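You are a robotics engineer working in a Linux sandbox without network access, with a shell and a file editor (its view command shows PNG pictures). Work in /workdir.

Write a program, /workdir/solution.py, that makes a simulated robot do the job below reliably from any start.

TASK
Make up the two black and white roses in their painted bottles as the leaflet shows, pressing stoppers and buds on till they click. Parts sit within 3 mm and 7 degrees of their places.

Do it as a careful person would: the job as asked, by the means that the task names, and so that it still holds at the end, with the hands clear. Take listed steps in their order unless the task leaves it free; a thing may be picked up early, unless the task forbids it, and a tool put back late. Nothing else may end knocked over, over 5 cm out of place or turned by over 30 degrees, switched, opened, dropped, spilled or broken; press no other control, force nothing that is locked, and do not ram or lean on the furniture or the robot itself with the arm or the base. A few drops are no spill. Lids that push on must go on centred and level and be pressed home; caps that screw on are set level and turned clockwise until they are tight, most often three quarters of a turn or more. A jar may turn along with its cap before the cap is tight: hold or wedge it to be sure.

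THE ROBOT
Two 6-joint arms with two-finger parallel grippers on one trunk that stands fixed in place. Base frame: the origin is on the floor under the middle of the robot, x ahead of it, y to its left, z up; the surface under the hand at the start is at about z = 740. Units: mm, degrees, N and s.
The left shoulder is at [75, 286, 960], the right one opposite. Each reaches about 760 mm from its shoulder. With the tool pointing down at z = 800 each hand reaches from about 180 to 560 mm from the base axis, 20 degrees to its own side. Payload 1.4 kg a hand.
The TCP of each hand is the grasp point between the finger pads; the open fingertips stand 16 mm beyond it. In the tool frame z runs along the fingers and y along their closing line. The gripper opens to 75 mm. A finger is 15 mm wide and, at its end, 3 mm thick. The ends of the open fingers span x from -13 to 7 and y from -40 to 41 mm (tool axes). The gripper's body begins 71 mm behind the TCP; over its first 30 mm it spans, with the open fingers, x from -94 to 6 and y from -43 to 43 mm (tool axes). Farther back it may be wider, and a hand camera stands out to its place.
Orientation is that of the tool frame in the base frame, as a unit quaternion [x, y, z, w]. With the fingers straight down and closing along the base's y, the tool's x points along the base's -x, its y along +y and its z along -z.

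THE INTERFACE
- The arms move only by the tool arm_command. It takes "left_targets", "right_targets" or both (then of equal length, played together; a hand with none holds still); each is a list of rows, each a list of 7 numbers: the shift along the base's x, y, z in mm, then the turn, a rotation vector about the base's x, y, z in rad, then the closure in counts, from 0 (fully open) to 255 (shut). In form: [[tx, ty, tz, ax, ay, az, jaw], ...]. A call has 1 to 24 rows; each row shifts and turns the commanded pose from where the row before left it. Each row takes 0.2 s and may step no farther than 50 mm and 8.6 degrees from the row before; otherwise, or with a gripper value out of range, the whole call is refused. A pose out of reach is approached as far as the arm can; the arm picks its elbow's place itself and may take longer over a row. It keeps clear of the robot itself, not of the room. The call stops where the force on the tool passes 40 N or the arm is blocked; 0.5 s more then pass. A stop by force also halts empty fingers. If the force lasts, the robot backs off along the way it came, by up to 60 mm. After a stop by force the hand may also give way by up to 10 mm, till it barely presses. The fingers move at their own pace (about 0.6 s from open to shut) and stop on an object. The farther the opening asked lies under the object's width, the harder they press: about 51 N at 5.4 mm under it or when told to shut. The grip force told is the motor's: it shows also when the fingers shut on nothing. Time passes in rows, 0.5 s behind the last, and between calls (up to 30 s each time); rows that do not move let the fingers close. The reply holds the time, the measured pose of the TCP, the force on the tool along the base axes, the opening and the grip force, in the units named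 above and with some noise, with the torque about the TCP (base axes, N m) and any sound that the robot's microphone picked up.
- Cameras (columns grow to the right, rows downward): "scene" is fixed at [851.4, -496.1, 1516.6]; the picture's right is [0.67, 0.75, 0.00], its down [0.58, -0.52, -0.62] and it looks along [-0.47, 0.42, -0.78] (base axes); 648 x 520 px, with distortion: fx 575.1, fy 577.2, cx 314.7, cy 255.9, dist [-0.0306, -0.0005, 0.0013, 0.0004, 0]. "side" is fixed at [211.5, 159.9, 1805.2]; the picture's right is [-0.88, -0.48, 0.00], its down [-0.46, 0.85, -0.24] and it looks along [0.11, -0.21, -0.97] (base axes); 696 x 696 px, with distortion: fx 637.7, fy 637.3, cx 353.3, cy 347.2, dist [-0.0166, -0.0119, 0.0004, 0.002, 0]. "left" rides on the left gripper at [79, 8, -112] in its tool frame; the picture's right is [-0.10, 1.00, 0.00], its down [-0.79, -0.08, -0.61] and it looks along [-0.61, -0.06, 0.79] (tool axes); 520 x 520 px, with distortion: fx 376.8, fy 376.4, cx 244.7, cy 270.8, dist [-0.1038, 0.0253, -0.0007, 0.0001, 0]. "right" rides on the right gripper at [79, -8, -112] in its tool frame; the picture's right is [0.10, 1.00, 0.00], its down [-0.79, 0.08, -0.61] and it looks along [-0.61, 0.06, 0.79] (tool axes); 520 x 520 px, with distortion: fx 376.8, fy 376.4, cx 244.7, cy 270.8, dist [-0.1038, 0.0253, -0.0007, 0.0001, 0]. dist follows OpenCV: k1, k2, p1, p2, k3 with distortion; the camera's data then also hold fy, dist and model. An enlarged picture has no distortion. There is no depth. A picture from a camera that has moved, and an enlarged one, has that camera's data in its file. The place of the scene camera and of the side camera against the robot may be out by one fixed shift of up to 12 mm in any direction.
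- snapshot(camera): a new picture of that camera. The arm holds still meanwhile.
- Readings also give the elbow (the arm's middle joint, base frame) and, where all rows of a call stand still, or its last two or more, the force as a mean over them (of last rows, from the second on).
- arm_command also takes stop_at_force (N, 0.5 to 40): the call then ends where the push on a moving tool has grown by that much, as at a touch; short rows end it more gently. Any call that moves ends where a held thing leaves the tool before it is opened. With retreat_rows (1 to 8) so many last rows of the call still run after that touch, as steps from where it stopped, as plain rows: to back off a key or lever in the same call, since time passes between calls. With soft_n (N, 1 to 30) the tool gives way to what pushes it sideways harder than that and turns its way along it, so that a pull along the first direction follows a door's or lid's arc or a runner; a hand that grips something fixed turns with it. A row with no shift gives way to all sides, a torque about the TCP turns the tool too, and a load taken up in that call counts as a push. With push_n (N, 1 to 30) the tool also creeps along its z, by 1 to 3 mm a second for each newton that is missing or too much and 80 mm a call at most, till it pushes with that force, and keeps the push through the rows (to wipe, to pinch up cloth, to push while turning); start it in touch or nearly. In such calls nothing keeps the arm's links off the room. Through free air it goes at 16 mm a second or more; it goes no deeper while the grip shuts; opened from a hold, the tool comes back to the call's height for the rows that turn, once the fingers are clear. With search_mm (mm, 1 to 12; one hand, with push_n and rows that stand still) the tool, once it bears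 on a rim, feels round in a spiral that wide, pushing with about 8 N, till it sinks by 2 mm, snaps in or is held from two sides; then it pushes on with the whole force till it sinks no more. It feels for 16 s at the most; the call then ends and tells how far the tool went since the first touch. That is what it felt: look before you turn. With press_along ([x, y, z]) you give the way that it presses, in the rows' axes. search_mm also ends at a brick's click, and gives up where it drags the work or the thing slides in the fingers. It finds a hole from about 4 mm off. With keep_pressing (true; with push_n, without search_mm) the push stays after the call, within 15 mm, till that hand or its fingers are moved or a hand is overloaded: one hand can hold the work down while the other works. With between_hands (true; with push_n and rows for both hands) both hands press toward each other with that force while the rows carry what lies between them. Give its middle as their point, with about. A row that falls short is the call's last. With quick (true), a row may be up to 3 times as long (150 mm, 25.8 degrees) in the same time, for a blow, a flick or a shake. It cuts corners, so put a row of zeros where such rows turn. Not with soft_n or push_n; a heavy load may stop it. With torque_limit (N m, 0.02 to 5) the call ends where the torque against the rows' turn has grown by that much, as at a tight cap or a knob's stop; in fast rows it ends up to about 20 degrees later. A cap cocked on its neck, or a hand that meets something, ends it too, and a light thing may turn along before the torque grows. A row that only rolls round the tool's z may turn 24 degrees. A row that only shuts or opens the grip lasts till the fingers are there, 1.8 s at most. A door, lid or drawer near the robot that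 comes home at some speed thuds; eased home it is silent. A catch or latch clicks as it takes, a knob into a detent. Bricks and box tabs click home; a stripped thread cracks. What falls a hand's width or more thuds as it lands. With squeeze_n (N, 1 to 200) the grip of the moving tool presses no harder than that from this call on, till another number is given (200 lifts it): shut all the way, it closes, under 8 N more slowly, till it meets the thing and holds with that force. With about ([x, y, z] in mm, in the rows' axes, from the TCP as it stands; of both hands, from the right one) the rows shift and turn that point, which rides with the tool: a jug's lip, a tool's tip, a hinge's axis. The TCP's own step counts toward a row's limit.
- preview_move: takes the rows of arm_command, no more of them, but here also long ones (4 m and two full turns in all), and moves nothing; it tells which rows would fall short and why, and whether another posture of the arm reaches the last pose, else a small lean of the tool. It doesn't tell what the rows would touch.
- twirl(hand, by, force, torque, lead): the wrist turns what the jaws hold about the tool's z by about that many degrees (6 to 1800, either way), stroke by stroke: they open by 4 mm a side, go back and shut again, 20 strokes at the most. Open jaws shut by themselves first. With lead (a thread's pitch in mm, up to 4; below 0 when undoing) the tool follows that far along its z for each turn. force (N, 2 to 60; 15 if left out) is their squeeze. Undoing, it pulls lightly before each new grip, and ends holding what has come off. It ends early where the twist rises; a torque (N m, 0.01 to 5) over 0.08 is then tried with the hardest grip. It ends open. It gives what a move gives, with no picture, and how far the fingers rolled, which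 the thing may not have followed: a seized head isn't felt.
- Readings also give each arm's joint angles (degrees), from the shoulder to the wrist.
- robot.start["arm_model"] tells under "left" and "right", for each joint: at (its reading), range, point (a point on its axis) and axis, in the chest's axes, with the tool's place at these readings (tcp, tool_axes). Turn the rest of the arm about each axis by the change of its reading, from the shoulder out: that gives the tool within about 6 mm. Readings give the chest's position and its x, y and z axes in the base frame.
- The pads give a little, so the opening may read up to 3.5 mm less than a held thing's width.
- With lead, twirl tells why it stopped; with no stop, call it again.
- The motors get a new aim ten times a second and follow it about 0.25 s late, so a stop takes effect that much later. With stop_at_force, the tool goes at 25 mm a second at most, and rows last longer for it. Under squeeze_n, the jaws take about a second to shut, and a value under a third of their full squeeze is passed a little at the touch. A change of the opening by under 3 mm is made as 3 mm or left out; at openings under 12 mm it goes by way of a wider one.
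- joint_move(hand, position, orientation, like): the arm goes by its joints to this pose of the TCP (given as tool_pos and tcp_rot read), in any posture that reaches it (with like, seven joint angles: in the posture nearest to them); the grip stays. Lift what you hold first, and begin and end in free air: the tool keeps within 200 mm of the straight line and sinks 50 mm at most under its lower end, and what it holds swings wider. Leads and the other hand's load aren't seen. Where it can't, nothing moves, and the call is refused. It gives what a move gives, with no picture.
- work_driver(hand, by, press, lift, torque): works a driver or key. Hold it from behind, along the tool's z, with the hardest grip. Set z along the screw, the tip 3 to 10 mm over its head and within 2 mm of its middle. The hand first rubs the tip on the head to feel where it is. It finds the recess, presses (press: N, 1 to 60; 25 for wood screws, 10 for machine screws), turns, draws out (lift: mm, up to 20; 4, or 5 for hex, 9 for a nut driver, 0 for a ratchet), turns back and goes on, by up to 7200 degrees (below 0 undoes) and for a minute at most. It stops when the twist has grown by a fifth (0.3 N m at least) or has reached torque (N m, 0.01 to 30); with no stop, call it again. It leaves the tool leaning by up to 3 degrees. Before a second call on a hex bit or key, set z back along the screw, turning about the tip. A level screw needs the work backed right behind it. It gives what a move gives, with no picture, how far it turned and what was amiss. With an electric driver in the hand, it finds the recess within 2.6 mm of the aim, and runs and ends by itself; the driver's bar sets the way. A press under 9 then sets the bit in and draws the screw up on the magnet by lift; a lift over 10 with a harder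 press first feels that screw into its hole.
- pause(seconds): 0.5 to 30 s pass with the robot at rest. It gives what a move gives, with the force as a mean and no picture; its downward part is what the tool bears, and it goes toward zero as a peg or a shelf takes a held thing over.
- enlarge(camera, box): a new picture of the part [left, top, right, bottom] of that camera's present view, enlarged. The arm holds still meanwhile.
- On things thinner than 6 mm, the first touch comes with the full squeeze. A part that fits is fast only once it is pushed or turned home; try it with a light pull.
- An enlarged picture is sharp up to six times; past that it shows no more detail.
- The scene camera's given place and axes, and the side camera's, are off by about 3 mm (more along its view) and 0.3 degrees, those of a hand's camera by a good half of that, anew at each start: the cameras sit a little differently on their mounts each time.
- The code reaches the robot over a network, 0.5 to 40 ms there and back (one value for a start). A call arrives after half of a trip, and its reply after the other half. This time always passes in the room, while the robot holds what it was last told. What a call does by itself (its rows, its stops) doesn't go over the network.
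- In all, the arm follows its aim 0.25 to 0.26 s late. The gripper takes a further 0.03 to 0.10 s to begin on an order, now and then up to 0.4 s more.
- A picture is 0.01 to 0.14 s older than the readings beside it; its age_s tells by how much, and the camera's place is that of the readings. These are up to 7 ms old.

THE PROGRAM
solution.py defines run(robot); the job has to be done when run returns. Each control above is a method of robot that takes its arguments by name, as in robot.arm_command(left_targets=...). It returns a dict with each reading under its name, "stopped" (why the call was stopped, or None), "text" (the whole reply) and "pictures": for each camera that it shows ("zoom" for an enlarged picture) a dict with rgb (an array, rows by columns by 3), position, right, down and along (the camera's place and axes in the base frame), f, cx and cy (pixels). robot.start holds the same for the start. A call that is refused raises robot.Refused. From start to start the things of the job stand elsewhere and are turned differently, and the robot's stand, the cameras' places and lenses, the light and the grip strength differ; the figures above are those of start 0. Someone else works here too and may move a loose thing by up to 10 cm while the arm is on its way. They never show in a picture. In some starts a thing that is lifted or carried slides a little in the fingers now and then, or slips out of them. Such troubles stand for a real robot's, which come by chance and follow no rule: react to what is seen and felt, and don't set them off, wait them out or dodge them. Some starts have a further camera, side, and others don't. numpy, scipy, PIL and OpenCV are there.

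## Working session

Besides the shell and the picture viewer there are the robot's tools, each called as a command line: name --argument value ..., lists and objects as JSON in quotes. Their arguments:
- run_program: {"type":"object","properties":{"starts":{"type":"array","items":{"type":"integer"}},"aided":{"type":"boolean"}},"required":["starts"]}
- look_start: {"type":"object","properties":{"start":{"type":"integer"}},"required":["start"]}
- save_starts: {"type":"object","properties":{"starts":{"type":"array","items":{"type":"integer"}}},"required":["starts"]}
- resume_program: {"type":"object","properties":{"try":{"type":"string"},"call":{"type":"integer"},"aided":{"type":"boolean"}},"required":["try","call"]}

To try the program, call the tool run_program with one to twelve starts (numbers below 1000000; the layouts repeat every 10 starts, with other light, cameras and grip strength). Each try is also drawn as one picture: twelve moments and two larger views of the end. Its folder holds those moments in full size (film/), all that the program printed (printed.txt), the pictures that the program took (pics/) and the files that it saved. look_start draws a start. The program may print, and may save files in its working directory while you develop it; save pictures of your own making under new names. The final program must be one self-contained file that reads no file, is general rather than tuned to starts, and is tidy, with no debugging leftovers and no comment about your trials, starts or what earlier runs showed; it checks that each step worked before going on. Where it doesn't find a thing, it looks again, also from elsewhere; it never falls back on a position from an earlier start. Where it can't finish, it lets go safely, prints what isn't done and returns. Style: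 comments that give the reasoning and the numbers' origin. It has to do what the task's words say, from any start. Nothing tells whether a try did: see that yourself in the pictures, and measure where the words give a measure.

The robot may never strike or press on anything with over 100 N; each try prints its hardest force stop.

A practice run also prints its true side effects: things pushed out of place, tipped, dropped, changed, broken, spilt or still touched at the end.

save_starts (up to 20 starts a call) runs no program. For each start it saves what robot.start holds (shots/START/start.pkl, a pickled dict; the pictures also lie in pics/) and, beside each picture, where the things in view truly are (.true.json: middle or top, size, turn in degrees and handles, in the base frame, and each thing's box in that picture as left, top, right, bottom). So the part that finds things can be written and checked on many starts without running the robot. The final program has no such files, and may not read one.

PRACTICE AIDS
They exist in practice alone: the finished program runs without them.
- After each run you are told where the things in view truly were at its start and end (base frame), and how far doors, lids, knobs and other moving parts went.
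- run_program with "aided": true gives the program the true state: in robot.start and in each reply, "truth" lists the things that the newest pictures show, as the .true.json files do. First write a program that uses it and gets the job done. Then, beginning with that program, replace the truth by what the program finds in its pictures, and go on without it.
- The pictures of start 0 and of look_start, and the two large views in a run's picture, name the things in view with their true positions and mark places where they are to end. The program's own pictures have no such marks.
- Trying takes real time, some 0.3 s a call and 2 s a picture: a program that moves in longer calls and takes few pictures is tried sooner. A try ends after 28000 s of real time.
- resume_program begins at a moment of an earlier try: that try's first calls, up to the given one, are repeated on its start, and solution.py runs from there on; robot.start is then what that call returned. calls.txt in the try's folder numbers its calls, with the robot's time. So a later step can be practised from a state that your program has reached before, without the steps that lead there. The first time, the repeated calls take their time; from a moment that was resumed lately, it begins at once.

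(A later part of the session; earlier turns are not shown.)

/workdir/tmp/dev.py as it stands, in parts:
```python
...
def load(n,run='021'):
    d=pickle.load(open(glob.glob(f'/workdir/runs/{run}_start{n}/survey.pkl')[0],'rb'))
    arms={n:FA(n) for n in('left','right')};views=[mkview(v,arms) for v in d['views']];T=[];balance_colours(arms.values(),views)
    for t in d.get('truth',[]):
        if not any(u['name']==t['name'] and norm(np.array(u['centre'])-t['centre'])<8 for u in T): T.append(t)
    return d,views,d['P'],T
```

run_program --starts '[50,51,52,53,54,55,56,57,58,59]' --aided true

```text
start 50: the program ran to its end; ended at 3596 s after 2126 calls; force stops 1, the hardest at 43 N; side effects: none; picture: runs/025_start50/film.png
truly, at the start (base frame, mm): bud bottle middle [638.0, 108.0, 792.0], turned 115.0 degrees; leaf sprig middle [563.0, 183.0, 763.0], turned -6.0 degrees; stem sleeve middle [609.0, -130.0, 754.0], turned -140.0 degrees; calyx middle [414.0, 149.0, 754.0], turned 61.0 degrees; large petal cup middle [412.0, -339.0, 762.0], turned 69.0 degrees; medium petal cup middle [303.0, 102.0, 762.0], turned 9.0 degrees; small petal cup middle [625.0, -328.0, 752.0], turned -91.0 degrees; bud bottle middle [633.0, -259.0, 787.0], turned 148.0 degrees; leaf sprig middle [292.0, -281.0, 763.0], turned -4.0 degrees; stem sleeve middle [269.0, 237.0, 754.0], turned 75.0 degrees; calyx middle [293.0, -129.0, 754.0], turned 60.0 degrees; large petal cup middle [379.0, 333.0, 762.0], turned 114.0 degrees; medium petal cup middle [486.0, -175.0, 762.0], turned -146.0 degrees; small petal cup middle [272.0, 49.0, 752.0], turned -76.0 degrees; name plate middle [545.0, -5.0, 772.0], turned -90.0 degrees; stopper stem middle [525.0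, 235.0, 809.0], turned -90.0 degrees
truly, at the end (base frame, mm): bud bottle middle [432.0, 48.0, 818.0], turned 82.0 degrees; leaf sprig middle [432.0, 48.0, 902.0], turned -91.0 degrees; stem sleeve middle [432.0, -56.0, 902.0], turned -64.0 degrees; calyx middle [432.0, 48.0, 941.0], turned 33.0 degrees; large petal cup middle [432.0, 47.0, 959.0], turned 90.0 degrees; medium petal cup middle [432.0, 48.0, 965.0], turned 38.0 degrees; small petal cup middle [432.0, 48.0, 971.0], turned -5.0 degrees; bud bottle middle [431.0, -56.0, 808.0], turned -160.0 degrees; leaf sprig middle [432.0, -56.0, 883.0], turned 88.0 degrees; stem sleeve middle [432.0, 47.0, 922.0], turned 173.0 degrees; calyx middle [432.0, -56.0, 921.0], turned -19.0 degrees; large petal cup middle [432.0, -56.0, 939.0], turned -24.0 degrees; medium petal cup middle [431.0, -56.0, 945.0], turned -87.0 degrees; small petal cup middle [272.0, 49.0, 752.0], turned -77.0 degrees; name plate middle [391.0, -4.0, 781.0], turned -90.0 degrees; stopper stem middle [432.0, 48.0, 920.0], turned 163.0 degrees
trouble: the blue bottle would not go in
trouble: the green leaf sprig is not where it should be
trouble: the white small cup is not in sight
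trouble: the white small cup is not in sight
trouble: no grip reaches the black small cup
trouble: no grip reaches the black small cup
trouble: no grip reaches the black small cup
KeyboardInterrupt too many troubles ['run2321', 'work2236', 'note2280'] 2125

start 51: the program ran to its end; ended at 3163 s after 1887 calls; force stops 0; side effects: rose bud0 is still touched; picture: runs/025_start51/film.png
truly, at the start (base frame, mm): bud bottle middle [545.0, 95.0, 806.0], turned -104.0 degrees; leaf sprig middle [663.0, 256.0, 754.0], turned -12.0 degrees; stem sleeve middle [354.0, -97.0, 763.0], turned -175.0 degrees; calyx middle [491.0, 155.0, 754.0], turned 70.0 degrees; large petal cup middle [458.0, -286.0, 762.0], turned -72.0 degrees; medium petal cup middle [272.0, 288.0, 755.0], turned 156.0 degrees; small petal cup middle [571.0, -407.0, 752.0], turned -86.0 degrees; bud bottle middle [541.0, -67.0, 796.0], turned 180.0 degrees; leaf sprig middle [643.0, -368.0, 754.0], turned -28.0 degrees; stem sleeve middle [309.0, 114.0, 763.0], turned -137.0 degrees; calyx middle [520.0, -401.0, 745.0], turned -115.0 degrees; large petal cup middle [395.0, 330.0, 762.0], turned 93.0 degrees; medium petal cup middle [459.0, -175.0, 762.0], turned 100.0 degrees; small petal cup middle [409.0, 143.0, 761.0], turned 65.0 degrees; name plate middle [545.0, -5.0, 772.0], turned -90.0 degrees; stopper stem middle [525.0, 235.0, 809.0], turned -90.0 degrees
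truly, at the end (base frame, mm): bud bottle middle [433.0, 48.0, 819.0], turned -117.0 degrees; leaf sprig middle [433.0, 50.0, 903.0], turned -86.0 degrees; stem sleeve middle [431.0, -56.0, 902.0], turned 158.0 degrees; calyx middle [433.0, 50.0, 941.0], turned 51.0 degrees; large petal cup middle [433.0, 51.0, 959.0], turned 1.0 degrees; medium petal cup middle [433.0, 51.0, 965.0], turned 45.0 degrees; small petal cup middle [433.0, 51.0, 971.0], turned 52.0 degrees; bud bottle middle [431.0, -56.0, 808.0], turned -75.0 degrees; leaf sprig middle [431.0, -56.0, 882.0], turned 89.0 degrees; stem sleeve middle [433.0, 50.0, 922.0], turned -103.0 degrees; calyx middle [431.0, -56.0, 921.0], turned -6.0 degrees; large petal cup middle [431.0, -56.0, 939.0], turned 91.0 degrees; medium petal cup middle [431.0, -56.0, 945.0], turned 118.0 degrees; small petal cup middle [431.0, -56.0, 951.0], turned 20.0 degrees; name plate middle [391.0, -4.0, 781.0], turned -90.0 degrees; stopper stem middle [433.0, 50.0, 920.0], turned -64.0 degrees
trouble: the fingers did not close on the white large cup
trouble: the fingers did not close on the white large cup
trouble: the fingers did not close on the white medium cup
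trouble: the white small cup is not in sight
trouble: the black bud is not where it should be
trouble: the black bud would not go in
trouble: the black bud would not go in
KeyboardInterrupt too many troubles ['run2321', 'work2236', 'note2280'] 1887

start 52: the program ran to its end; ended at 474 s after 262 calls; force stops 0; side effects: none; picture: runs/025_start52/film.png
truly, at the start (base frame, mm): bud bottle middle [664.0, 203.0, 763.0], turned -93.0 degrees; leaf sprig middle [521.0, 70.0, 763.0], turned 146.0 degrees; stem sleeve middle [479.0, -289.0, 763.0], turned 70.0 degrees; calyx middle [347.0, 195.0, 754.0], turned -78.0 degrees; large petal cup middle [514.0, -167.0, 762.0], turned 78.0 degrees; medium petal cup middle [488.0, 152.0, 762.0], turned 84.0 degrees; small petal cup middle [321.0, -157.0, 761.0], turned 120.0 degrees; bud bottle middle [639.0, -85.0, 778.0], turned 108.0 degrees; leaf sprig middle [334.0, -358.0, 763.0], turned -8.0 degrees; stem sleeve middle [315.0, 248.0, 763.0], turned -96.0 degrees; calyx middle [368.0, -285.0, 754.0], turned -17.0 degrees; large petal cup middle [289.0, 326.0, 762.0], turned -92.0 degrees; medium petal cup middle [638.0, -381.0, 753.0], turned 30.0 degrees; small petal cup middle [273.0, 91.0, 753.0], turned -99.0 degrees; name plate middle [545.0, -5.0, 772.0], turned -90.0 degrees; stopper stem middle [525.0, 235.0, 809.0], turned -90.0 degrees
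truly, at the end (base frame, mm): bud bottle middle [432.0, 48.0, 818.0], turned -32.0 degrees; leaf sprig middle [521.0, 70.0, 763.0], turned 146.0 degrees; stem sleeve middle [479.0, -289.0, 763.0], turned 70.0 degrees; calyx middle [347.0, 195.0, 754.0], turned -78.0 degrees; large petal cup middle [514.0, -167.0, 762.0], turned 78.0 degrees; medium petal cup middle [488.0, 152.0, 762.0], turned 84.0 degrees; small petal cup middle [321.0, -157.0, 761.0], turned 120.0 degrees; bud bottle middle [639.0, -85.0, 778.0], turned 108.0 degrees; leaf sprig middle [334.0, -358.0, 763.0], turned -8.0 degrees; stem sleeve middle [315.0, 248.0, 763.0], turned -96.0 degrees; calyx middle [368.0, -285.0, 754.0], turned -17.0 degrees; large petal cup middle [289.0, 326.0, 762.0], turned -92.0 degrees; medium petal cup middle [638.0, -381.0, 753.0], turned 30.0 degrees; small petal cup middle [273.0, 91.0, 753.0], turned -99.0 degrees; name plate middle [392.0, -5.0, 781.0], turned -90.0 degrees; stopper stem middle [525.0, 235.0, 809.0], turned -90.0 degrees
trouble: no free path for the left arm
trouble: no free path for the left arm
trouble: no free path for the left arm
trouble: no free path for the left arm
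trouble: no free path for the left arm
trouble: no free path for the left arm
trouble: no free path for the left arm
KeyboardInterrupt too many troubles ['run2321', 'work2236', 'note2280'] 262

start 53: the program ran to its end; ended at 1156 s after 542 calls; force stops 0; side effects: rose bottle0 is still touched; picture: runs/025_start53/film.png
truly, at the start (base frame, mm): bud bottle middle [729.0, 295.0, 797.0], turned 47.0 degrees; leaf sprig middle [656.0, 160.0, 750.0], turned -101.0 degrees; stem sleeve middle [481.0, -232.0, 763.0], turned -77.0 degrees; calyx middle [437.0, 305.0, 754.0], turned 98.0 degrees; large petal cup middle [364.0, -278.0, 762.0], turned 42.0 degrees; medium petal cup middle [323.0, 348.0, 756.0], turned -73.0 degrees; small petal cup middle [379.0, -156.0, 761.0], turned 148.0 degrees; bud bottle middle [509.0, -181.0, 796.0], turned 30.0 degrees; leaf sprig middle [414.0, -210.0, 763.0], turned 7.0 degrees; stem sleeve middle [538.0, 230.0, 763.0], turned -112.0 degrees; calyx middle [341.0, -83.0, 754.0], turned 100.0 degrees; large petal cup middle [503.0, 345.0, 762.0], turned 10.0 degrees; medium petal cup middle [575.0, -45.0, 762.0], turned 166.0 degrees; small petal cup middle [319.0, 262.0, 752.0], turned -35.0 degrees; name plate middle [595.0, 45.0, 772.0], turned -90.0 degrees; stopper stem middle [575.0, 285.0, 809.0], turned -90.0 degrees
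truly, at the end (base frame, mm): bud bottle middle [266.0, 434.0, 986.0], turned 76.0 degrees; leaf sprig middle [656.0, 160.0, 750.0], turned -101.0 degrees; stem sleeve middle [481.0, -232.0, 763.0], turned -77.0 degrees; calyx middle [437.0, 305.0, 754.0], turned 98.0 degrees; large petal cup middle [364.0, -278.0, 762.0], turned 42.0 degrees; medium petal cup middle [323.0, 348.0, 756.0], turned -73.0 degrees; small petal cup middle [379.0, -156.0, 761.0], turned 148.0 degrees; bud bottle middle [509.0, -181.0, 796.0], turned 30.0 degrees; leaf sprig middle [414.0, -210.0, 763.0], turned 7.0 degrees; stem sleeve middle [538.0, 230.0, 763.0], turned -112.0 degrees; calyx middle [341.0, -83.0, 754.0], turned 100.0 degrees; large petal cup middle [503.0, 345.0, 762.0], turned 10.0 degrees; medium petal cup middle [575.0, -45.0, 762.0], turned 166.0 degrees; small petal cup middle [319.0, 262.0, 752.0], turned -35.0 degrees; name plate middle [442.0, 45.0, 781.0], turned -90.0 degrees; stopper stem middle [564.0, 288.0, 810.0], turned -87.0 degrees
trouble: the pink bottle slipped out of the fingers
trouble: the pink bottle is not in sight
trouble: the pink bottle is not in sight
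trouble: the pink bottle is not in sight
trouble: the pink bottle is not in sight
trouble: the pink bottle is not in sight
trouble: the pink bottle is not in sight
KeyboardInterrupt too many troubles ['run2321', 'work2236', 'note2280'] 542

start 54: the program ran to its end; ended at 419 s after 242 calls; force stops 0; side effects: rose bottle1 is still touched; picture: runs/025_start54/film.png
truly, at the start (base frame, mm): bud bottle middle [500.0, 270.0, 806.0], turned 3.0 degrees; leaf sprig middle [564.0, 5.0, 763.0], turned -6.0 degrees; stem sleeve middle [550.0, -209.0, 763.0], turned -80.0 degrees; calyx middle [440.0, 134.0, 754.0], turned -172.0 degrees; large petal cup middle [311.0, -154.0, 762.0], turned -21.0 degrees; medium petal cup middle [312.0, 57.0, 762.0], turned -65.0 degrees; small petal cup middle [510.0, -158.0, 761.0], turned -19.0 degrees; bud bottle middle [497.0, -222.0, 796.0], turned -150.0 degrees; leaf sprig middle [540.0, -407.0, 763.0], turned -151.0 degrees; stem sleeve middle [343.0, -46.0, 763.0], turned 129.0 degrees; calyx middle [458.0, -284.0, 754.0], turned 117.0 degrees; large petal cup middle [405.0, 214.0, 762.0], turned 87.0 degrees; medium petal cup middle [389.0, -214.0, 762.0], turned -114.0 degrees; small petal cup middle [298.0, 281.0, 761.0], turned 58.0 degrees; name plate middle [545.0, -55.0, 772.0], turned -90.0 degrees; stopper stem middle [525.0, 185.0, 809.0], turned -90.0 degrees
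truly, at the end (base frame, mm): bud bottle middle [432.0, -2.0, 818.0], turned 31.0 degrees; leaf sprig middle [564.0, 5.0, 763.0], turned -6.0 degrees; stem sleeve middle [550.0, -209.0, 763.0], turned -79.0 degrees; calyx middle [440.0, 134.0, 754.0], turned -172.0 degrees; large petal cup middle [311.0, -154.0, 762.0], turned -21.0 degrees; medium petal cup middle [312.0, 57.0, 762.0], turned -65.0 degrees; small petal cup middle [510.0, -158.0, 761.0], turned -19.0 degrees; bud bottle middle [433.0, -106.0, 821.0], turned 173.0 degrees; leaf sprig middle [540.0, -407.0, 763.0], turned -151.0 degrees; stem sleeve middle [343.0, -46.0, 763.0], turned 129.0 degrees; calyx middle [458.0, -284.0, 754.0], turned 117.0 degrees; large petal cup middle [405.0, 214.0, 762.0], turned 87.0 degrees; medium petal cup middle [389.0, -214.0, 762.0], turned -114.0 degrees; small petal cup middle [298.0, 281.0, 761.0], turned 58.0 degrees; name plate middle [392.0, -55.0, 781.0], turned -90.0 degrees; stopper stem middle [525.0, 185.0, 809.0], turned -90.0 degrees
solution.py:1067: RuntimeWarning: invalid value encountered in sqrt
  girth = np.sqrt(np.linalg.eigvalsh(np.cov(np.cross(points, unit(sight)).T))[1])
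LinAlgError SVD did not converge ['run2321', 'work2233', 'advance2222', 'put_in2180', 'enter2131', 'line_up2110', 'compare2035', 'fit1085', 'numpy.random._generator.Generator.multivariate_normal3918', 'svd1862', '_raise_linalgerror_svd_nonconvergence172'] 242

start 55: the program ran to its end; ended at 1844 s after 976 calls; force stops 0; side effects: none; picture: runs/025_start55/film.png
truly, at the start (base frame, mm): bud bottle middle [592.0, 108.0, 806.0], turned -98.0 degrees; leaf sprig middle [618.0, 322.0, 763.0], turned -95.0 degrees; stem sleeve middle [627.0, -186.0, 763.0], turned 165.0 degrees; calyx middle [526.0, 286.0, 754.0], turned -56.0 degrees; large petal cup middle [380.0, -61.0, 762.0], turned -146.0 degrees; medium petal cup middle [322.0, 215.0, 755.0], turned -82.0 degrees; small petal cup middle [357.0, -146.0, 761.0], turned -34.0 degrees; bud bottle middle [519.0, -145.0, 796.0], turned 111.0 degrees; leaf sprig middle [612.0, -334.0, 755.0], turned -86.0 degrees; stem sleeve middle [321.0, 272.0, 746.0], turned -90.0 degrees; calyx middle [680.0, -239.0, 745.0], turned 127.0 degrees; large petal cup middle [315.0, 67.0, 754.0], turned 122.0 degrees; medium petal cup middle [520.0, -281.0, 762.0], turned 56.0 degrees; small petal cup middle [445.0, 306.0, 761.0], turned 20.0 degrees; name plate middle [595.0, 45.0, 772.0], turned -90.0 degrees; stopper stem middle [575.0, 285.0, 809.0], turned -90.0 degrees
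truly, at the end (base frame, mm): bud bottle middle [483.0, 98.0, 818.0], turned -66.0 degrees; leaf sprig middle [618.0, 322.0, 763.0], turned -95.0 degrees; stem sleeve middle [627.0, -186.0, 763.0], turned 165.0 degrees; calyx middle [526.0, 286.0, 754.0], turned -56.0 degrees; large petal cup middle [380.0, -61.0, 762.0], turned -145.0 degrees; medium petal cup middle [321.0, 217.0, 754.0], turned -83.0 degrees; small petal cup middle [357.0, -146.0, 761.0], turned -34.0 degrees; bud bottle middle [577.0, -97.0, 796.0], turned 81.0 degrees; leaf sprig middle [612.0, -334.0, 755.0], turned -86.0 degrees; stem sleeve middle [321.0, 272.0, 746.0], turned -90.0 degrees; calyx middle [680.0, -239.0, 745.0], turned 127.0 degrees; large petal cup middle [314.0, 67.0, 753.0], turned 122.0 degrees; medium petal cup middle [520.0, -281.0, 762.0], turned 56.0 degrees; small petal cup middle [445.0, 306.0, 761.0], turned 20.0 degrees; name plate middle [442.0, 46.0, 781.0], turned -90.0 degrees; stopper stem middle [483.0, 98.0, 920.0], turned -88.0 degrees
trouble: the white stopper stem cannot be made out against the blue bottle
trouble: the white stopper stem is not in sight
trouble: the white stopper stem is not in sight
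trouble: the white stopper stem is not in sight
trouble: the white stopper stem is not in sight
trouble: the white stopper stem is not in sight
trouble: the white stopper stem is not in sight
KeyboardInterrupt too many troubles ['run2321', 'work2236', 'note2280'] 976

start 56: the program ran to its end; ended at 2439 s after 1450 calls; force stops 0; side effects: none; picture: runs/025_start56/film.png
truly, at the start (base frame, mm): bud bottle middle [518.0, 114.0, 806.0], turned 82.0 degrees; leaf sprig middle [573.0, 282.0, 763.0], turned -83.0 degrees; stem sleeve middle [364.0, -334.0, 763.0], turned 148.0 degrees; calyx middle [370.0, 119.0, 754.0], turned 60.0 degrees; large petal cup middle [440.0, -195.0, 762.0], turned 143.0 degrees; medium petal cup middle [460.0, 238.0, 762.0], turned -129.0 degrees; small petal cup middle [502.0, -407.0, 752.0], turned 24.0 degrees; bud bottle middle [566.0, -122.0, 796.0], turned 117.0 degrees; leaf sprig middle [392.0, -133.0, 763.0], turned -1.0 degrees; stem sleeve middle [473.0, 184.0, 763.0], turned -25.0 degrees; calyx middle [404.0, -281.0, 754.0], turned 30.0 degrees; large petal cup middle [295.0, 219.0, 762.0], turned 73.0 degrees; medium petal cup middle [644.0, -270.0, 753.0], turned -178.0 degrees; small petal cup middle [273.0, 85.0, 753.0], turned 143.0 degrees; name plate middle [545.0, -5.0, 772.0], turned -90.0 degrees; stopper stem middle [525.0, 235.0, 809.0], turned -90.0 degrees
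truly, at the end (base frame, mm): bud bottle middle [432.0, 47.0, 818.0], turned -61.0 degrees; leaf sprig middle [432.0, 47.0, 903.0], turned -91.0 degrees; stem sleeve middle [432.0, -58.0, 902.0], turned -170.0 degrees; calyx middle [432.0, 47.0, 941.0], turned 83.0 degrees; large petal cup middle [467.0, 120.0, 762.0], turned -137.0 degrees; medium petal cup middle [432.0, 47.0, 959.0], turned 77.0 degrees; small petal cup middle [502.0, -407.0, 752.0], turned 24.0 degrees; bud bottle middle [432.0, -58.0, 808.0], turned 176.0 degrees; leaf sprig middle [432.0, -57.0, 883.0], turned 91.0 degrees; stem sleeve middle [432.0, 47.0, 922.0], turned -7.0 degrees; calyx middle [432.0, -58.0, 921.0], turned 69.0 degrees; large petal cup middle [432.0, -57.0, 939.0], turned 2.0 degrees; medium petal cup middle [644.0, -270.0, 753.0], turned -178.0 degrees; small petal cup middle [273.0, 85.0, 753.0], turned 144.0 degrees; name plate middle [391.0, -5.0, 781.0], turned -90.0 degrees; stopper stem middle [432.0, 47.0, 920.0], turned -53.0 degrees
trouble: the black medium cup is not where it should be
trouble: the black medium cup does not sit right
trouble: the black medium cup does not sit right
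trouble: the fingers did not close on the black medium cup
trouble: the black medium cup does not sit right
trouble: the black medium cup does not sit right
trouble: the black medium cup does not sit right
KeyboardInterrupt too many troubles ['run2321', 'work2236', 'note2280'] 1450

start 57: the program ran to its end; ended at 4114 s after 2696 calls; force stops 0; side effects: rose calyx1 is still touched; picture: runs/025_start57/film.png
truly, at the start (base frame, mm): bud bottle middle [574.0, 47.0, 806.0], turned 179.0 degrees; leaf sprig middle [596.0, 228.0, 755.0], turned -177.0 degrees; stem sleeve middle [406.0, -203.0, 763.0], turned -9.0 degrees; calyx middle [265.0, 135.0, 745.0], turned -1.0 degrees; large petal cup middle [344.0, -335.0, 762.0], turned 136.0 degrees; medium petal cup middle [369.0, 183.0, 762.0], turned 17.0 degrees; small petal cup middle [526.0, -128.0, 761.0], turned 125.0 degrees; bud bottle middle [525.0, -215.0, 796.0], turned -90.0 degrees; leaf sprig middle [645.0, -407.0, 754.0], turned -39.0 degrees; stem sleeve middle [485.0, 230.0, 763.0], turned 119.0 degrees; calyx middle [327.0, -168.0, 754.0], turned 36.0 degrees; large petal cup middle [430.0, 265.0, 762.0], turned -90.0 degrees; medium petal cup middle [598.0, -265.0, 756.0], turned -115.0 degrees; small petal cup middle [294.0, -25.0, 761.0], turned -55.0 degrees; name plate middle [545.0, -55.0, 772.0], turned -90.0 degrees; stopper stem middle [525.0, 185.0, 809.0], turned -90.0 degrees
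truly, at the end (base frame, mm): bud bottle middle [432.0, -4.0, 818.0], turned 179.0 degrees; leaf sprig middle [432.0, -3.0, 903.0], turned 75.0 degrees; stem sleeve middle [432.0, -108.0, 902.0], turned 110.0 degrees; calyx middle [498.0, -232.0, 754.0], turned -84.0 degrees; large petal cup middle [344.0, -335.0, 762.0], turned 136.0 degrees; medium petal cup middle [369.0, 183.0, 762.0], turned 17.0 degrees; small petal cup middle [526.0, -128.0, 761.0], turned 125.0 degrees; bud bottle middle [432.0, -108.0, 808.0], turned -66.0 degrees; leaf sprig middle [432.0, -107.0, 883.0], turned 84.0 degrees; stem sleeve middle [433.0, -4.0, 922.0], turned 23.0 degrees; calyx middle [441.0, -7.0, 995.0], turned -29.0 degrees; large petal cup middle [430.0, 265.0, 762.0], turned -90.0 degrees; medium petal cup middle [598.0, -267.0, 754.0], turned -123.0 degrees; small petal cup middle [294.0, -25.0, 761.0], turned -55.0 degrees; name plate middle [391.0, -56.0, 781.0], turned -90.0 degrees; stopper stem middle [432.0, -4.0, 920.0], turned 170.0 degrees
trouble: the green sleeve would not go in
trouble: the green calyx would not go in
trouble: the green calyx is not where it should be
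trouble: the green calyx would not go in
trouble: the fingers did not close on the green calyx
trouble: the green calyx is not where it should be
trouble: the green calyx would not go in
KeyboardInterrupt too many troubles ['run2321', 'work2236', 'note2280'] 2696

start 58: the program ran to its end; ended at 490 s after 286 calls; force stops 0; side effects: rose bottle1 is still touched; picture: runs/025_start58/film.png
truly, at the start (base frame, mm): bud bottle middle [646.0, 162.0, 784.0], turned 122.0 degrees; leaf sprig middle [525.0, 365.0, 763.0], turned 0.0 degrees; stem sleeve middle [616.0, -232.0, 754.0], turned 163.0 degrees; calyx middle [276.0, 129.0, 748.0], turned 107.0 degrees; large petal cup middle [426.0, -245.0, 762.0], turned -127.0 degrees; medium petal cup middle [468.0, 281.0, 762.0], turned 160.0 degrees; small petal cup middle [496.0, -145.0, 761.0], turned -115.0 degrees; bud bottle middle [408.0, -97.0, 796.0], turned -137.0 degrees; leaf sprig middle [299.0, -180.0, 763.0], turned 152.0 degrees; stem sleeve middle [296.0, 276.0, 763.0], turned -51.0 degrees; calyx middle [581.0, -360.0, 745.0], turned -173.0 degrees; large petal cup middle [367.0, 300.0, 762.0], turned -116.0 degrees; medium petal cup middle [597.0, -93.0, 755.0], turned 144.0 degrees; small petal cup middle [343.0, 156.0, 761.0], turned 116.0 degrees; name plate middle [545.0, 45.0, 772.0], turned -90.0 degrees; stopper stem middle [525.0, 285.0, 809.0], turned -90.0 degrees
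truly, at the end (base frame, mm): bud bottle middle [433.0, 97.0, 818.0], turned 152.0 degrees; leaf sprig middle [525.0, 365.0, 763.0], turned 0.0 degrees; stem sleeve middle [616.0, -232.0, 754.0], turned 163.0 degrees; calyx middle [276.0, 129.0, 748.0], turned 107.0 degrees; large petal cup middle [426.0, -245.0, 762.0], turned -127.0 degrees; medium petal cup middle [468.0, 281.0, 762.0], turned 160.0 degrees; small petal cup middle [496.0, -145.0, 761.0], turned -115.0 degrees; bud bottle middle [433.0, -7.0, 820.0], turned -168.0 degrees; leaf sprig middle [299.0, -180.0, 763.0], turned 152.0 degrees; stem sleeve middle [296.0, 276.0, 763.0], turned -52.0 degrees; calyx middle [581.0, -360.0, 745.0], turned -173.0 degrees; large petal cup middle [367.0, 300.0, 762.0], turned -116.0 degrees; medium petal cup middle [597.0, -93.0, 755.0], turned 145.0 degrees; small petal cup middle [343.0, 156.0, 761.0], turned 116.0 degrees; name plate middle [392.0, 45.0, 781.0], turned -90.0 degrees; stopper stem middle [525.0, 285.0, 809.0], turned -90.0 degrees
solution.py:1067: RuntimeWarning: invalid value encountered in sqrt
  girth = np.sqrt(np.linalg.eigvalsh(np.cov(np.cross(points, unit(sight)).T))[1])
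LinAlgError SVD did not converge ['run2321', 'work2233', 'advance2222', 'put_in2180', 'enter2131', 'line_up2110', 'compare2035', 'fit1085', 'numpy.random._generator.Generator.multivariate_normal3918', 'svd1862', '_raise_linalgerror_svd_nonconvergence172'] 286

start 59: the program ran to its end; ended at 2899 s after 1701 calls; force stops 0; side effects: none; picture: runs/025_start59/film.png
truly, at the start (base frame, mm): bud bottle middle [587.0, 47.0, 806.0], turned -117.0 degrees; leaf sprig middle [657.0, 254.0, 754.0], turned -143.0 degrees; stem sleeve middle [385.0, -168.0, 763.0], turned 111.0 degrees; calyx middle [489.0, 122.0, 754.0], turned -89.0 degrees; large petal cup middle [352.0, -231.0, 762.0], turned 95.0 degrees; medium petal cup middle [388.0, 58.0, 762.0], turned -103.0 degrees; small petal cup middle [341.0, -374.0, 761.0], turned 145.0 degrees; bud bottle middle [517.0, -319.0, 796.0], turned 110.0 degrees; leaf sprig middle [488.0, -235.0, 763.0], turned 152.0 degrees; stem sleeve middle [380.0, -3.0, 763.0], turned 125.0 degrees; calyx middle [402.0, -309.0, 754.0], turned 127.0 degrees; large petal cup middle [392.0, 242.0, 762.0], turned 65.0 degrees; medium petal cup middle [667.0, -399.0, 753.0], turned 29.0 degrees; small petal cup middle [434.0, 136.0, 761.0], turned 90.0 degrees; name plate middle [595.0, -55.0, 772.0], turned -90.0 degrees; stopper stem middle [575.0, 185.0, 809.0], turned -90.0 degrees
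truly, at the end (base frame, mm): bud bottle middle [599.0, -211.0, 772.0], turned -145.0 degrees; leaf sprig middle [657.0, -271.0, 766.0], turned 41.0 degrees; stem sleeve middle [482.0, -107.0, 902.0], turned 149.0 degrees; calyx middle [684.0, -299.0, 764.0], turned 47.0 degrees; large petal cup middle [697.0, -312.0, 765.0], turned -141.0 degrees; medium petal cup middle [702.0, -317.0, 762.0], turned 48.0 degrees; small petal cup middle [706.0, -321.0, 762.0], turned -139.0 degrees; bud bottle middle [482.0, -106.0, 808.0], turned -166.0 degrees; leaf sprig middle [482.0, -106.0, 882.0], turned -89.0 degrees; stem sleeve middle [671.0, -285.0, 765.0], turned -134.0 degrees; calyx middle [482.0, -107.0, 921.0], turned -140.0 degrees; large petal cup middle [482.0, -105.0, 939.0], turned -2.0 degrees; medium petal cup middle [482.0, -106.0, 945.0], turned 40.0 degrees; small petal cup middle [482.0, -106.0, 951.0], turned 30.0 degrees; name plate middle [441.0, -54.0, 781.0], turned -90.0 degrees; stopper stem middle [669.0, -283.0, 766.0], turned 66.0 degrees
trouble: the black bud does not sit right
trouble: no grip reaches the black bud
trouble: no grip reaches the black bud
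trouble: the black bud cannot be made out against the black stopper stem
trouble: the black bud is not in sight
trouble: the black bud is not in sight
trouble: the black bud is not in sight
KeyboardInterrupt too many troubles ['run2321', 'work2236', 'note2280'] 1701
```

```bash
cd /workdir; for s in 50 51 56 57 59 55; do echo == $s; grep -E " (press|pressed|landed) " runs/025_start$s/log.txt | cut -c1-170; done
```

```text
== 50
 783 1173.7 landed  off=[0.9,-0.2,0.8,-0.1,-0.0,0.0] gap=4.9 
 783 1173.7 press  levers=[0.1,417.5,292.9,44.9,-2.0,-0.3] q=[34.8,27.8,84.8,43.5,91.7,11.0] 
 802 1192.2 pressed  off=[-9.1,6.5,-13.1,2.0,1.7,0.1] gap=4.9 clicks=0.0 
 811 1206.6 landed  off=[-23.7,14.4,-13.5,2.3,3.6,0.5] gap=4.8 
 811 1206.6 press  levers=[0.1,417.5,296.7,51.2,-3.7,-0.7] q=[35.0,26.9,88.9,44.8,91.8,11.7] 
 814 1210.2 pressed  off=[-16.2,7.6,1.2,1.0,1.2,0.3] gap=4.8 clicks=0.0 
 826 1228.8 landed  off=[-9.8,6.0,0.2,0.8,2.2,0.3] gap=4.8 
 826 1228.8 press  levers=[0.1,417.5,293.3,45.2,-1.0,-0.7] q=[34.6,27.8,84.7,46.1,91.3,11.5] 
 845 1248.6 pressed  off=[-11.7,7.3,1.4,1.4,2.2,0.6] gap=4.8 clicks=0.0 
 896 1338.4 landed  off=[1.3,0.3,0.7,0.7,-0.4,-0.3] gap=5.0 
 896 1338.4 press  levers=[5.7,428.0,292.1,46.3,-2.2,-1.1] q=[33.3,30.3,86.0,43.6,94.3,15.7] 
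 915 1358.2 pressed  off=[2.4,-3.3,0.2,0.6,-0.6,-0.7] gap=5.0 clicks=0.0 
 927 1376.5 landed  off=[1.5,-1.7,-0.4,0.5,-0.6,1.0] gap=5.0 
 927 1376.5 press  levers=[5.7,428.0,293.2,47.8,-1.1,-1.5] q=[33.2,30.1,86.7,43.0,94.2,14.5] 
 946 1396.4 pressed  off=[1.0,-2.5,-0.1,0.4,-0.7,0.9] gap=5.0 clicks=0.0 
 958 1413.8 landed  off=[0.6,-2.1,-0.6,0.4,-0.8,-0.8] gap=5.0 
 958 1413.8 press  levers=[5.7,428.0,294.0,48.9,-2.5,-1.3] q=[33.4,29.8,87.1,42.8,94.7,15.2] 
 977 1433.6 pressed  off=[0.6,-3.1,0.0,0.4,-0.9,-0.9] gap=5.0 clicks=0.0 
== 51
 362  590.4 landed  off=[0.8,-0.2,0.6,-0.3,-0.4,0.0] gap=5.0 
 362  590.4 press  levers=[6.9,434.4,289.0,38.1,13.3,0.1] q=[31.9,33.5,74.5,56.8,76.1,-39.3] 
 382  609.3 pressed  off=[-0.4,0.2,1.2,-1.1,-0.4,-0.5] gap=5.0 clicks=0.0 
 386  615.4 landed  off=[-0.8,0.0,-0.3,-0.9,-0.2,-0.4] gap=5.0 
 386  615.4 press  levers=[6.9,434.3,290.7,40.1,15.2,0.3] q=[31.7,33.0,75.5,56.2,75.3,-39.9] 
 406  634.3 pressed  off=[-0.3,0.1,0.2,-1.2,-0.0,-0.0] gap=5.0 clicks=0.0 
 410  640.4 landed  off=[0.7,1.3,-0.2,-1.1,0.0,0.5] gap=5.0 
 410  640.4 press  levers=[6.9,434.2,289.8,39.1,18.0,-0.6] q=[31.3,33.2,75.2,56.4,75.1,-39.7] 
 430  659.3 pressed  off=[-0.4,1.3,-0.0,-0.6,-0.3,-0.3] gap=4.9 clicks=0.0 
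 481  750.5 landed  off=[-0.4,1.6,1.3,0.0,-0.3,0.3] gap=5.0 
 481  750.5 press  levers=[5.8,426.4,287.5,39.7,3.1,1.1] q=[33.0,32.1,82.2,48.4,83.1,-22.6] 
 500  768.7 pressed  off=[-0.3,0.1,0.9,0.0,-0.2,0.1] gap=5.0 clicks=0.0 
 504  774.8 landed  off=[-1.1,1.7,0.5,-0.0,-0.2,0.3] gap=5.0 
 504  774.8 press  levers=[5.8,426.4,287.5,39.8,2.7,1.3] q=[33.0,32.2,82.3,48.3,83.1,-22.6] 
 523  794.0 pressed  off=[-0.6,0.1,0.7,0.1,-0.1,0.1] gap=5.0 clicks=0.0 
 527  800.0 landed  off=[-1.5,1.8,0.3,0.0,-0.0,0.4] gap=5.0 
 527  800.0 press  levers=[5.8,426.4,287.2,39.5,2.9,1.3] q=[33.0,32.2,82.2,48.4,82.9,-22.8] 
 546  819.2 pressed  off=[-0.7,-0.4,0.7,0.3,0.2,0.2] gap=5.0 clicks=0.0 
== 56
 365  613.3 landed  off=[0.8,-1.5,0.7,0.2,-0.1,-0.1] gap=5.0 
 365  613.3 press  levers=[8.1,427.7,292.1,40.6,-1.6,0.8] q=[33.2,31.1,78.8,50.5,86.2,-3.2] 
 384  631.7 pressed  off=[-0.7,-0.6,-0.2,0.3,0.4,-0.1] gap=5.0 clicks=0.0 
 389  638.5 landed  off=[0.4,0.1,-0.5,0.5,0.2,0.1] gap=5.0 
 389  638.5 press  levers=[8.1,427.7,291.5,40.1,-0.8,0.5] q=[33.1,31.2,78.8,50.7,86.3,-3.2] 
 408  658.0 pressed  off=[-1.0,0.3,0.1,0.6,0.3,-0.1] gap=4.8 clicks=0.0 
 412  663.3 landed  off=[-0.3,0.7,-0.5,0.6,0.4,0.1] gap=4.8 
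 412  663.3 press  levers=[8.1,427.7,291.4,39.9,-0.7,0.4] q=[33.0,31.3,78.7,51.0,86.3,-3.1] 
 431  682.7 pressed  off=[-1.1,3.5,-0.3,0.8,0.9,0.2] gap=4.8 clicks=0.0 
 488  778.4 landed  off=[1.7,0.4,0.5,0.1,0.3,-0.9] gap=5.0 
 488  778.4 press  levers=[8.6,415.5,286.7,40.2,3.7,-0.3] q=[31.8,29.1,86.1,43.5,83.5,-9.7] 
 507  796.7 pressed  off=[0.6,-0.1,-0.1,-0.2,0.7,-0.8] gap=5.0 clicks=0.0 
 513  805.5 landed  off=[1.3,-0.5,-0.6,-0.2,0.9,-0.5] gap=5.0 
 513  805.5 press  levers=[8.6,415.4,284.4,37.7,4.5,-0.6] q=[31.8,29.7,85.3,44.3,83.6,-9.4] 
 532  824.0 pressed  off=[-1.4,-0.7,-0.2,-0.7,1.4,-0.4] gap=5.0 clicks=0.0 
 543  840.0 landed  off=[-1.0,-1.6,-0.8,-0.3,1.1,-0.4] gap=5.0 
 543  840.0 press  levers=[8.6,415.5,285.4,38.8,3.9,-0.3] q=[31.8,29.4,85.7,44.5,83.7,-9.1] 
 562  859.4 pressed  off=[-0.7,-3.2,-0.2,-0.6,1.5,-0.1] gap=5.0 clicks=0.0 
== 57
 396  644.0 landed  off=[0.2,-1.0,2.2,0.1,-0.4,0.9] gap=5.0 
 396  644.0 press  levers=[1.9,469.4,305.6,54.6,-2.2,0.4] q=[39.2,37.5,70.7,51.2,92.1,2.7] 
 414  661.5 pressed  off=[0.6,0.6,1.1,-0.0,0.0,1.1] gap=5.0 clicks=0.0 
 422  673.0 landed  off=[0.0,-0.1,1.0,0.0,0.1,0.3] gap=5.0 
 422  673.0 press  levers=[1.9,469.4,304.8,54.0,-0.4,-0.2] q=[38.9,37.7,70.6,51.4,91.8,3.0] 
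 440  691.0 pressed  off=[1.1,1.5,1.3,-0.4,0.4,0.1] gap=5.0 clicks=0.0 
 446  699.9 landed  off=[1.0,1.5,0.7,-0.1,0.3,-0.4] gap=5.0 
 446  699.9 press  levers=[1.9,469.4,304.5,53.6,2.6,-1.1] q=[38.6,37.7,70.5,51.5,91.2,2.4] 
 464  717.9 pressed  off=[0.6,1.5,0.9,-0.1,0.4,-0.5] gap=5.0 clicks=0.0 
 541  839.4 landed  off=[0.6,0.2,0.2,0.3,0.3,-0.8] gap=4.8 
 541  839.4 press  levers=[9.4,391.7,288.6,43.7,9.0,-0.4] q=[26.2,23.4,94.3,40.2,79.7,-26.3] 
 560  859.1 pressed  off=[1.0,-0.5,-0.1,-0.1,0.2,-0.8] gap=4.8 clicks=0.0 
 571  874.1 landed  off=[0.8,-0.5,-0.6,0.7,0.7,-1.4] gap=4.8 
 571  874.1 press  levers=[9.4,391.6,287.9,43.3,11.4,-1.2] q=[25.9,23.6,94.3,40.1,79.5,-25.2] 
 590  893.8 pressed  off=[0.9,-2.8,0.3,0.2,0.6,-1.6] gap=4.8 clicks=0.0 
 602  911.9 landed  off=[1.2,-2.2,-0.5,0.7,0.9,0.8] gap=4.8 
 602  911.9 press  levers=[9.4,391.6,287.1,42.3,13.7,-1.9] q=[25.6,23.7,94.0,40.5,79.1,-26.2] 
 621  931.6 pressed  off=[1.3,-3.7,0.1,0.4,1.0,0.7] gap=4.8 clicks=0.0 
== 59
 385  604.3 landed  off=[1.0,-0.4,0.6,-0.3,-0.3,-0.0] gap=4.9 
 385  604.3 press  levers=[2.9,484.4,322.1,72.4,-7.6,-0.4] q=[36.5,37.6,71.3,40.1,94.4,15.7] 
 403  622.0 pressed  off=[-1.5,-0.1,1.0,0.2,-0.2,0.3] gap=4.9 clicks=0.0 
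 412  635.3 landed  off=[-1.1,-1.4,-0.4,0.1,-0.4,1.0] gap=4.9 
 412  635.3 press  levers=[2.9,484.3,321.6,72.0,-11.7,0.9] q=[37.1,37.7,71.3,40.4,95.4,16.9] 
 430  652.9 pressed  off=[-1.3,0.0,1.2,0.1,-0.3,1.5] gap=4.9 clicks=0.0 
 442  668.8 landed  off=[0.0,0.4,-0.2,-0.0,-0.4,0.9] gap=4.9 
 442  668.8 press  levers=[2.9,484.3,322.0,72.3,-10.0,-0.2] q=[36.8,37.6,71.4,40.3,95.7,17.7] 
 460  686.4 pressed  off=[-1.9,-0.3,1.1,0.4,-0.4,1.5] gap=4.9 clicks=0.0 
 528  796.6 landed  off=[1.2,-0.1,1.7,-0.5,1.4,-0.5] gap=5.0 
 528  796.6 press  levers=[8.5,452.4,272.3,20.8,10.5,-1.7] q=[22.8,43.1,64.2,61.7,79.1,-34.1] 
 547  814.9 pressed  off=[2.5,-2.9,0.6,-0.7,1.8,-0.8] gap=5.0 clicks=0.0 
 559  833.2 landed  off=[1.1,-1.0,0.3,-0.3,1.5,0.2] gap=5.0 
 559  833.2 press  levers=[8.5,452.4,272.5,21.1,12.4,-2.0] q=[22.5,43.0,64.6,61.4,78.7,-34.6] 
 579  852.6 pressed  off=[1.3,-1.5,0.5,-0.5,1.9,0.3] gap=5.0 clicks=0.0 
 591  869.7 landed  off=[0.1,-0.5,-0.0,0.3,0.4,1.2] gap=5.0 
 591  869.7 press  levers=[8.5,452.4,278.6,27.7,12.0,-1.0] q=[22.6,41.2,67.8,58.9,78.4,-35.6] 
 610  887.9 pressed  off=[0.6,-1.7,0.1,0.2,0.4,1.2] gap=5.0 clicks=0.0 
1357 2221.2 landed  off=[0.9,-1.4,3.0,0.8,-1.8,1.4] gap=15.5 
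1357 2221.2 press  levers=[3.2,466.3,369.4,124.0,-91.0,0.9] q=[51.6,21.6,93.9,12.1,144.7,40.3] 
1373 2236.9 pressed  off=[-2.7,3.6,3.7,1.0,-2.2,2.4] gap=15.5 clicks=0.0 
1385 2255.2 landed  off=[4.2,1.9,2.7,1.1,-2.0,0.3] gap=15.5 
1385 2255.2 press  levers=[3.2,467.7,372.1,127.1,-85.9,-1.2] q=[51.0,21.3,94.7,10.5,144.2,38.9] 
1400 2270.1 pressed  off=[-1.2,5.0,3.6,1.5,-1.5,0.7] gap=15.5 clicks=0.0 
1412 2288.4 landed  off=[4.3,2.1,2.5,1.1,-1.5,-0.1] gap=15.5 
1412 2288.4 press  levers=[3.2,468.1,372.7,127.5,-85.2,-1.2] q=[50.8,21.2,94.5,11.0,143.6,38.8] 
1427 2303.2 pressed  off=[-0.9,5.1,3.3,1.9,-1.3,0.3] gap=15.5 clicks=0.0 
== 55
 314  553.1 landed  off=[0.7,-0.7,1.8,-0.7,-0.1,-0.4] gap=5.1 
 314  553.1 press  levers=[1.0,456.8,299.9,48.3,-0.1,-1.1] q=[25.5,36.2,72.0,52.3,93.1,7.1] 
 334  573.2 pressed  off=[-0.5,-0.2,1.0,-0.2,0.1,-0.5] gap=5.1 clicks=0.0 
 338  579.4 landed  off=[0.7,1.0,0.7,-0.3,0.2,-0.0] gap=5.1 
 338  579.4 press  levers=[1.0,456.8,298.4,46.8,0.2,-1.3] q=[25.5,36.6,71.5,52.8,93.4,7.0] 
 357  599.1 pressed  off=[-0.7,-0.3,0.8,0.5,0.1,0.2] gap=5.1 clicks=0.0 
 362  606.9 landed  off=[0.1,-0.0,0.7,0.6,0.1,0.9] gap=5.1 
 362  606.9 press  levers=[1.0,456.8,297.1,45.4,-4.2,-0.1] q=[26.1,37.0,70.9,53.4,94.6,8.0] 
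 382  626.8 pressed  off=[-1.0,-0.5,0.9,0.6,0.2,0.8] gap=5.1 clicks=0.0 
```

```bash
cd /workdir && grep -E " push " runs/025_start51/log.txt | cut -c1-190 | head -24; grep -h "heard" -r runs/025_start5*/calls.txt | head -3; python3 - <<'EOF'
import pickle,glob
for d in sorted(glob.glob('/workdir/runs/025_start5?')):
    L=pickle.load(open(d+'/calls.pkl','rb'))
    print(d[-2:],[(i+1,[l for l in r['text'].split('\n') if 'heard' in l][0][7:]) for i,(n,k,r) in enumerate(L) if 'heard' in r['text']])
EOF
```

```text
 363  591.4 push  force=4.0 felt=[2.2,-0.5,5.9] drift=[-0.2,-1.1,0.3] dq=[0.1,-0.1,0.0,-0.1,-0.0,-0.0] steer=[0.0,0.0] click=0.0 
 364  592.3 push  force=6.0 felt=[3.9,-2.5,8.9] drift=[1.1,-0.1,1.3] dq=[-0.0,-0.2,0.3,-0.3,0.1,-0.0] steer=[0.1,0.2] click=0.0 
 365  593.2 push  force=8.0 felt=[2.3,-2.1,9.2] drift=[1.1,-0.8,2.0] dq=[0.0,-0.1,0.3,-0.2,0.1,-0.0] steer=[0.2,0.1] click=0.0 
 366  594.1 push  force=10.0 felt=[0.4,0.0,10.6] drift=[1.3,-1.1,2.5] dq=[0.1,-0.1,0.2,-0.1,0.2,-0.0] steer=[0.4,0.1] click=0.0 
 367  595.0 push  force=12.0 felt=[3.3,-1.1,14.2] drift=[1.4,-0.9,2.1] dq=[0.0,-0.1,0.5,-0.3,0.2,-0.0] steer=[0.7,0.2] click=0.0 
 368  595.9 push  force=14.0 felt=[0.2,0.1,14.4] drift=[0.4,-2.2,2.9] dq=[0.2,-0.0,0.5,-0.1,0.1,0.0] steer=[0.9,0.2] click=0.0 
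 369  596.9 push  force=16.0 felt=[2.6,-1.7,18.8] drift=[1.3,-0.9,3.4] dq=[0.0,-0.1,0.6,-0.1,0.2,-0.0] steer=[1.1,0.5] click=0.0 
 370  597.8 push  force=18.0 felt=[1.4,-1.5,19.3] drift=[1.2,-1.0,3.7] dq=[0.1,-0.0,0.7,0.0,0.2,-0.0] steer=[1.4,0.6] click=0.0 
 371  598.7 push  force=20.0 felt=[-1.5,1.3,19.4] drift=[1.3,-1.7,4.4] dq=[0.1,0.1,0.5,0.2,0.3,-0.1] steer=[1.6,0.6] click=0.0 
 372  599.6 push  force=22.0 felt=[-0.2,-0.6,22.0] drift=[1.0,0.4,3.7] dq=[-0.1,0.0,0.9,0.2,0.3,-0.0] steer=[1.9,0.8] click=0.0 
 373  600.5 push  force=24.0 felt=[2.0,-0.8,24.8] drift=[0.5,-1.4,4.1] dq=[0.1,0.1,0.9,0.2,0.3,-0.1] steer=[2.0,0.6] click=0.0 
 374  601.4 push  force=26.0 felt=[1.5,-1.5,24.9] drift=[1.1,0.1,1.3] dq=[-0.0,0.6,1.0,0.3,0.3,-0.0] steer=[2.2,0.8] click=0.0 
 375  602.3 push  force=28.0 felt=[0.6,0.6,25.1] drift=[0.9,-1.4,1.5] dq=[0.2,0.7,0.9,0.3,0.4,-0.1] steer=[2.3,0.6] click=0.0 
 376  603.3 push  force=30.0 felt=[0.0,0.7,28.4] drift=[2.0,-0.3,2.2] dq=[-0.0,0.8,0.9,0.4,0.4,-0.1] steer=[2.5,0.8] click=0.0 
 377  604.2 push  force=32.0 felt=[3.0,-1.0,32.0] drift=[1.2,-1.7,2.8] dq=[0.2,0.7,1.0,0.4,0.4,-0.2] steer=[2.8,0.6] click=0.0 
 378  605.1 push  force=34.0 felt=[0.5,-1.0,32.4] drift=[1.6,-2.0,3.5] dq=[0.2,0.7,1.1,0.4,0.5,-0.2] steer=[3.1,0.8] click=0.0 
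 379  606.0 push  force=36.0 felt=[1.1,-0.9,35.4] drift=[2.2,-2.0,4.0] dq=[0.1,0.8,1.0,0.5,0.5,-0.2] steer=[3.4,1.0] click=0.0 
 381  607.6 push  force=38.0 felt=[-2.6,1.3,1.2] drift=[8.5,-5.4,16.0] dq=[-0.5,-0.8,1.5,-0.8,-1.0,-1.2] steer=[3.9,1.1] click=0.0 
 387  616.3 push  force=4.0 felt=[0.6,-1.4,5.4] drift=[1.0,0.8,0.4] dq=[-0.2,-0.1,0.1,-0.1,-0.0,-0.0] steer=[0.0,0.0] click=0.0 
 388  617.2 push  force=6.0 felt=[-1.3,0.2,4.3] drift=[1.8,0.7,1.3] dq=[-0.2,-0.0,0.0,-0.1,-0.1,-0.1] steer=[0.1,-0.3] click=0.0 
 389  618.2 push  force=8.0 felt=[0.4,-0.5,8.3] drift=[1.1,-0.9,1.8] dq=[0.0,-0.0,0.1,-0.0,0.0,-0.1] steer=[0.2,-0.6] click=0.0 
 390  619.1 push  force=10.0 felt=[-0.2,0.1,8.9] drift=[1.7,-0.6,2.4] dq=[-0.1,0.0,0.1,0.1,0.0,-0.2] steer=[0.4,-0.6] click=0.0 
 391  620.0 push  force=12.0 felt=[2.4,-1.7,13.2] drift=[2.5,-0.3,3.2] dq=[-0.2,0.0,0.1,0.0,0.0,-0.2] steer=[0.7,-0.6] click=0.0 
 392  620.9 push  force=14.0 felt=[3.2,-1.1,14.9] drift=[1.7,-1.3,3.8] dq=[-0.0,0.1,0.1,0.2,-0.0,-0.2] steer=[1.0,-0.8] click=0.0 
50 [(790, 'snap'), (903, 'snap')]
51 [(367, 'snap'), (488, 'snap')]
52 []
53 []
54 []
55 [(321, 'snap'), (487, 'snap')]
56 [(371, 'snap'), (494, 'snap'), (1060, 'thud, thud')]
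57 [(403, 'snap'), (547, 'snap')]
58 []
59 [(392, 'snap'), (536, 'snap'), (1338, 'snap'), (1500, 'thud')]
```

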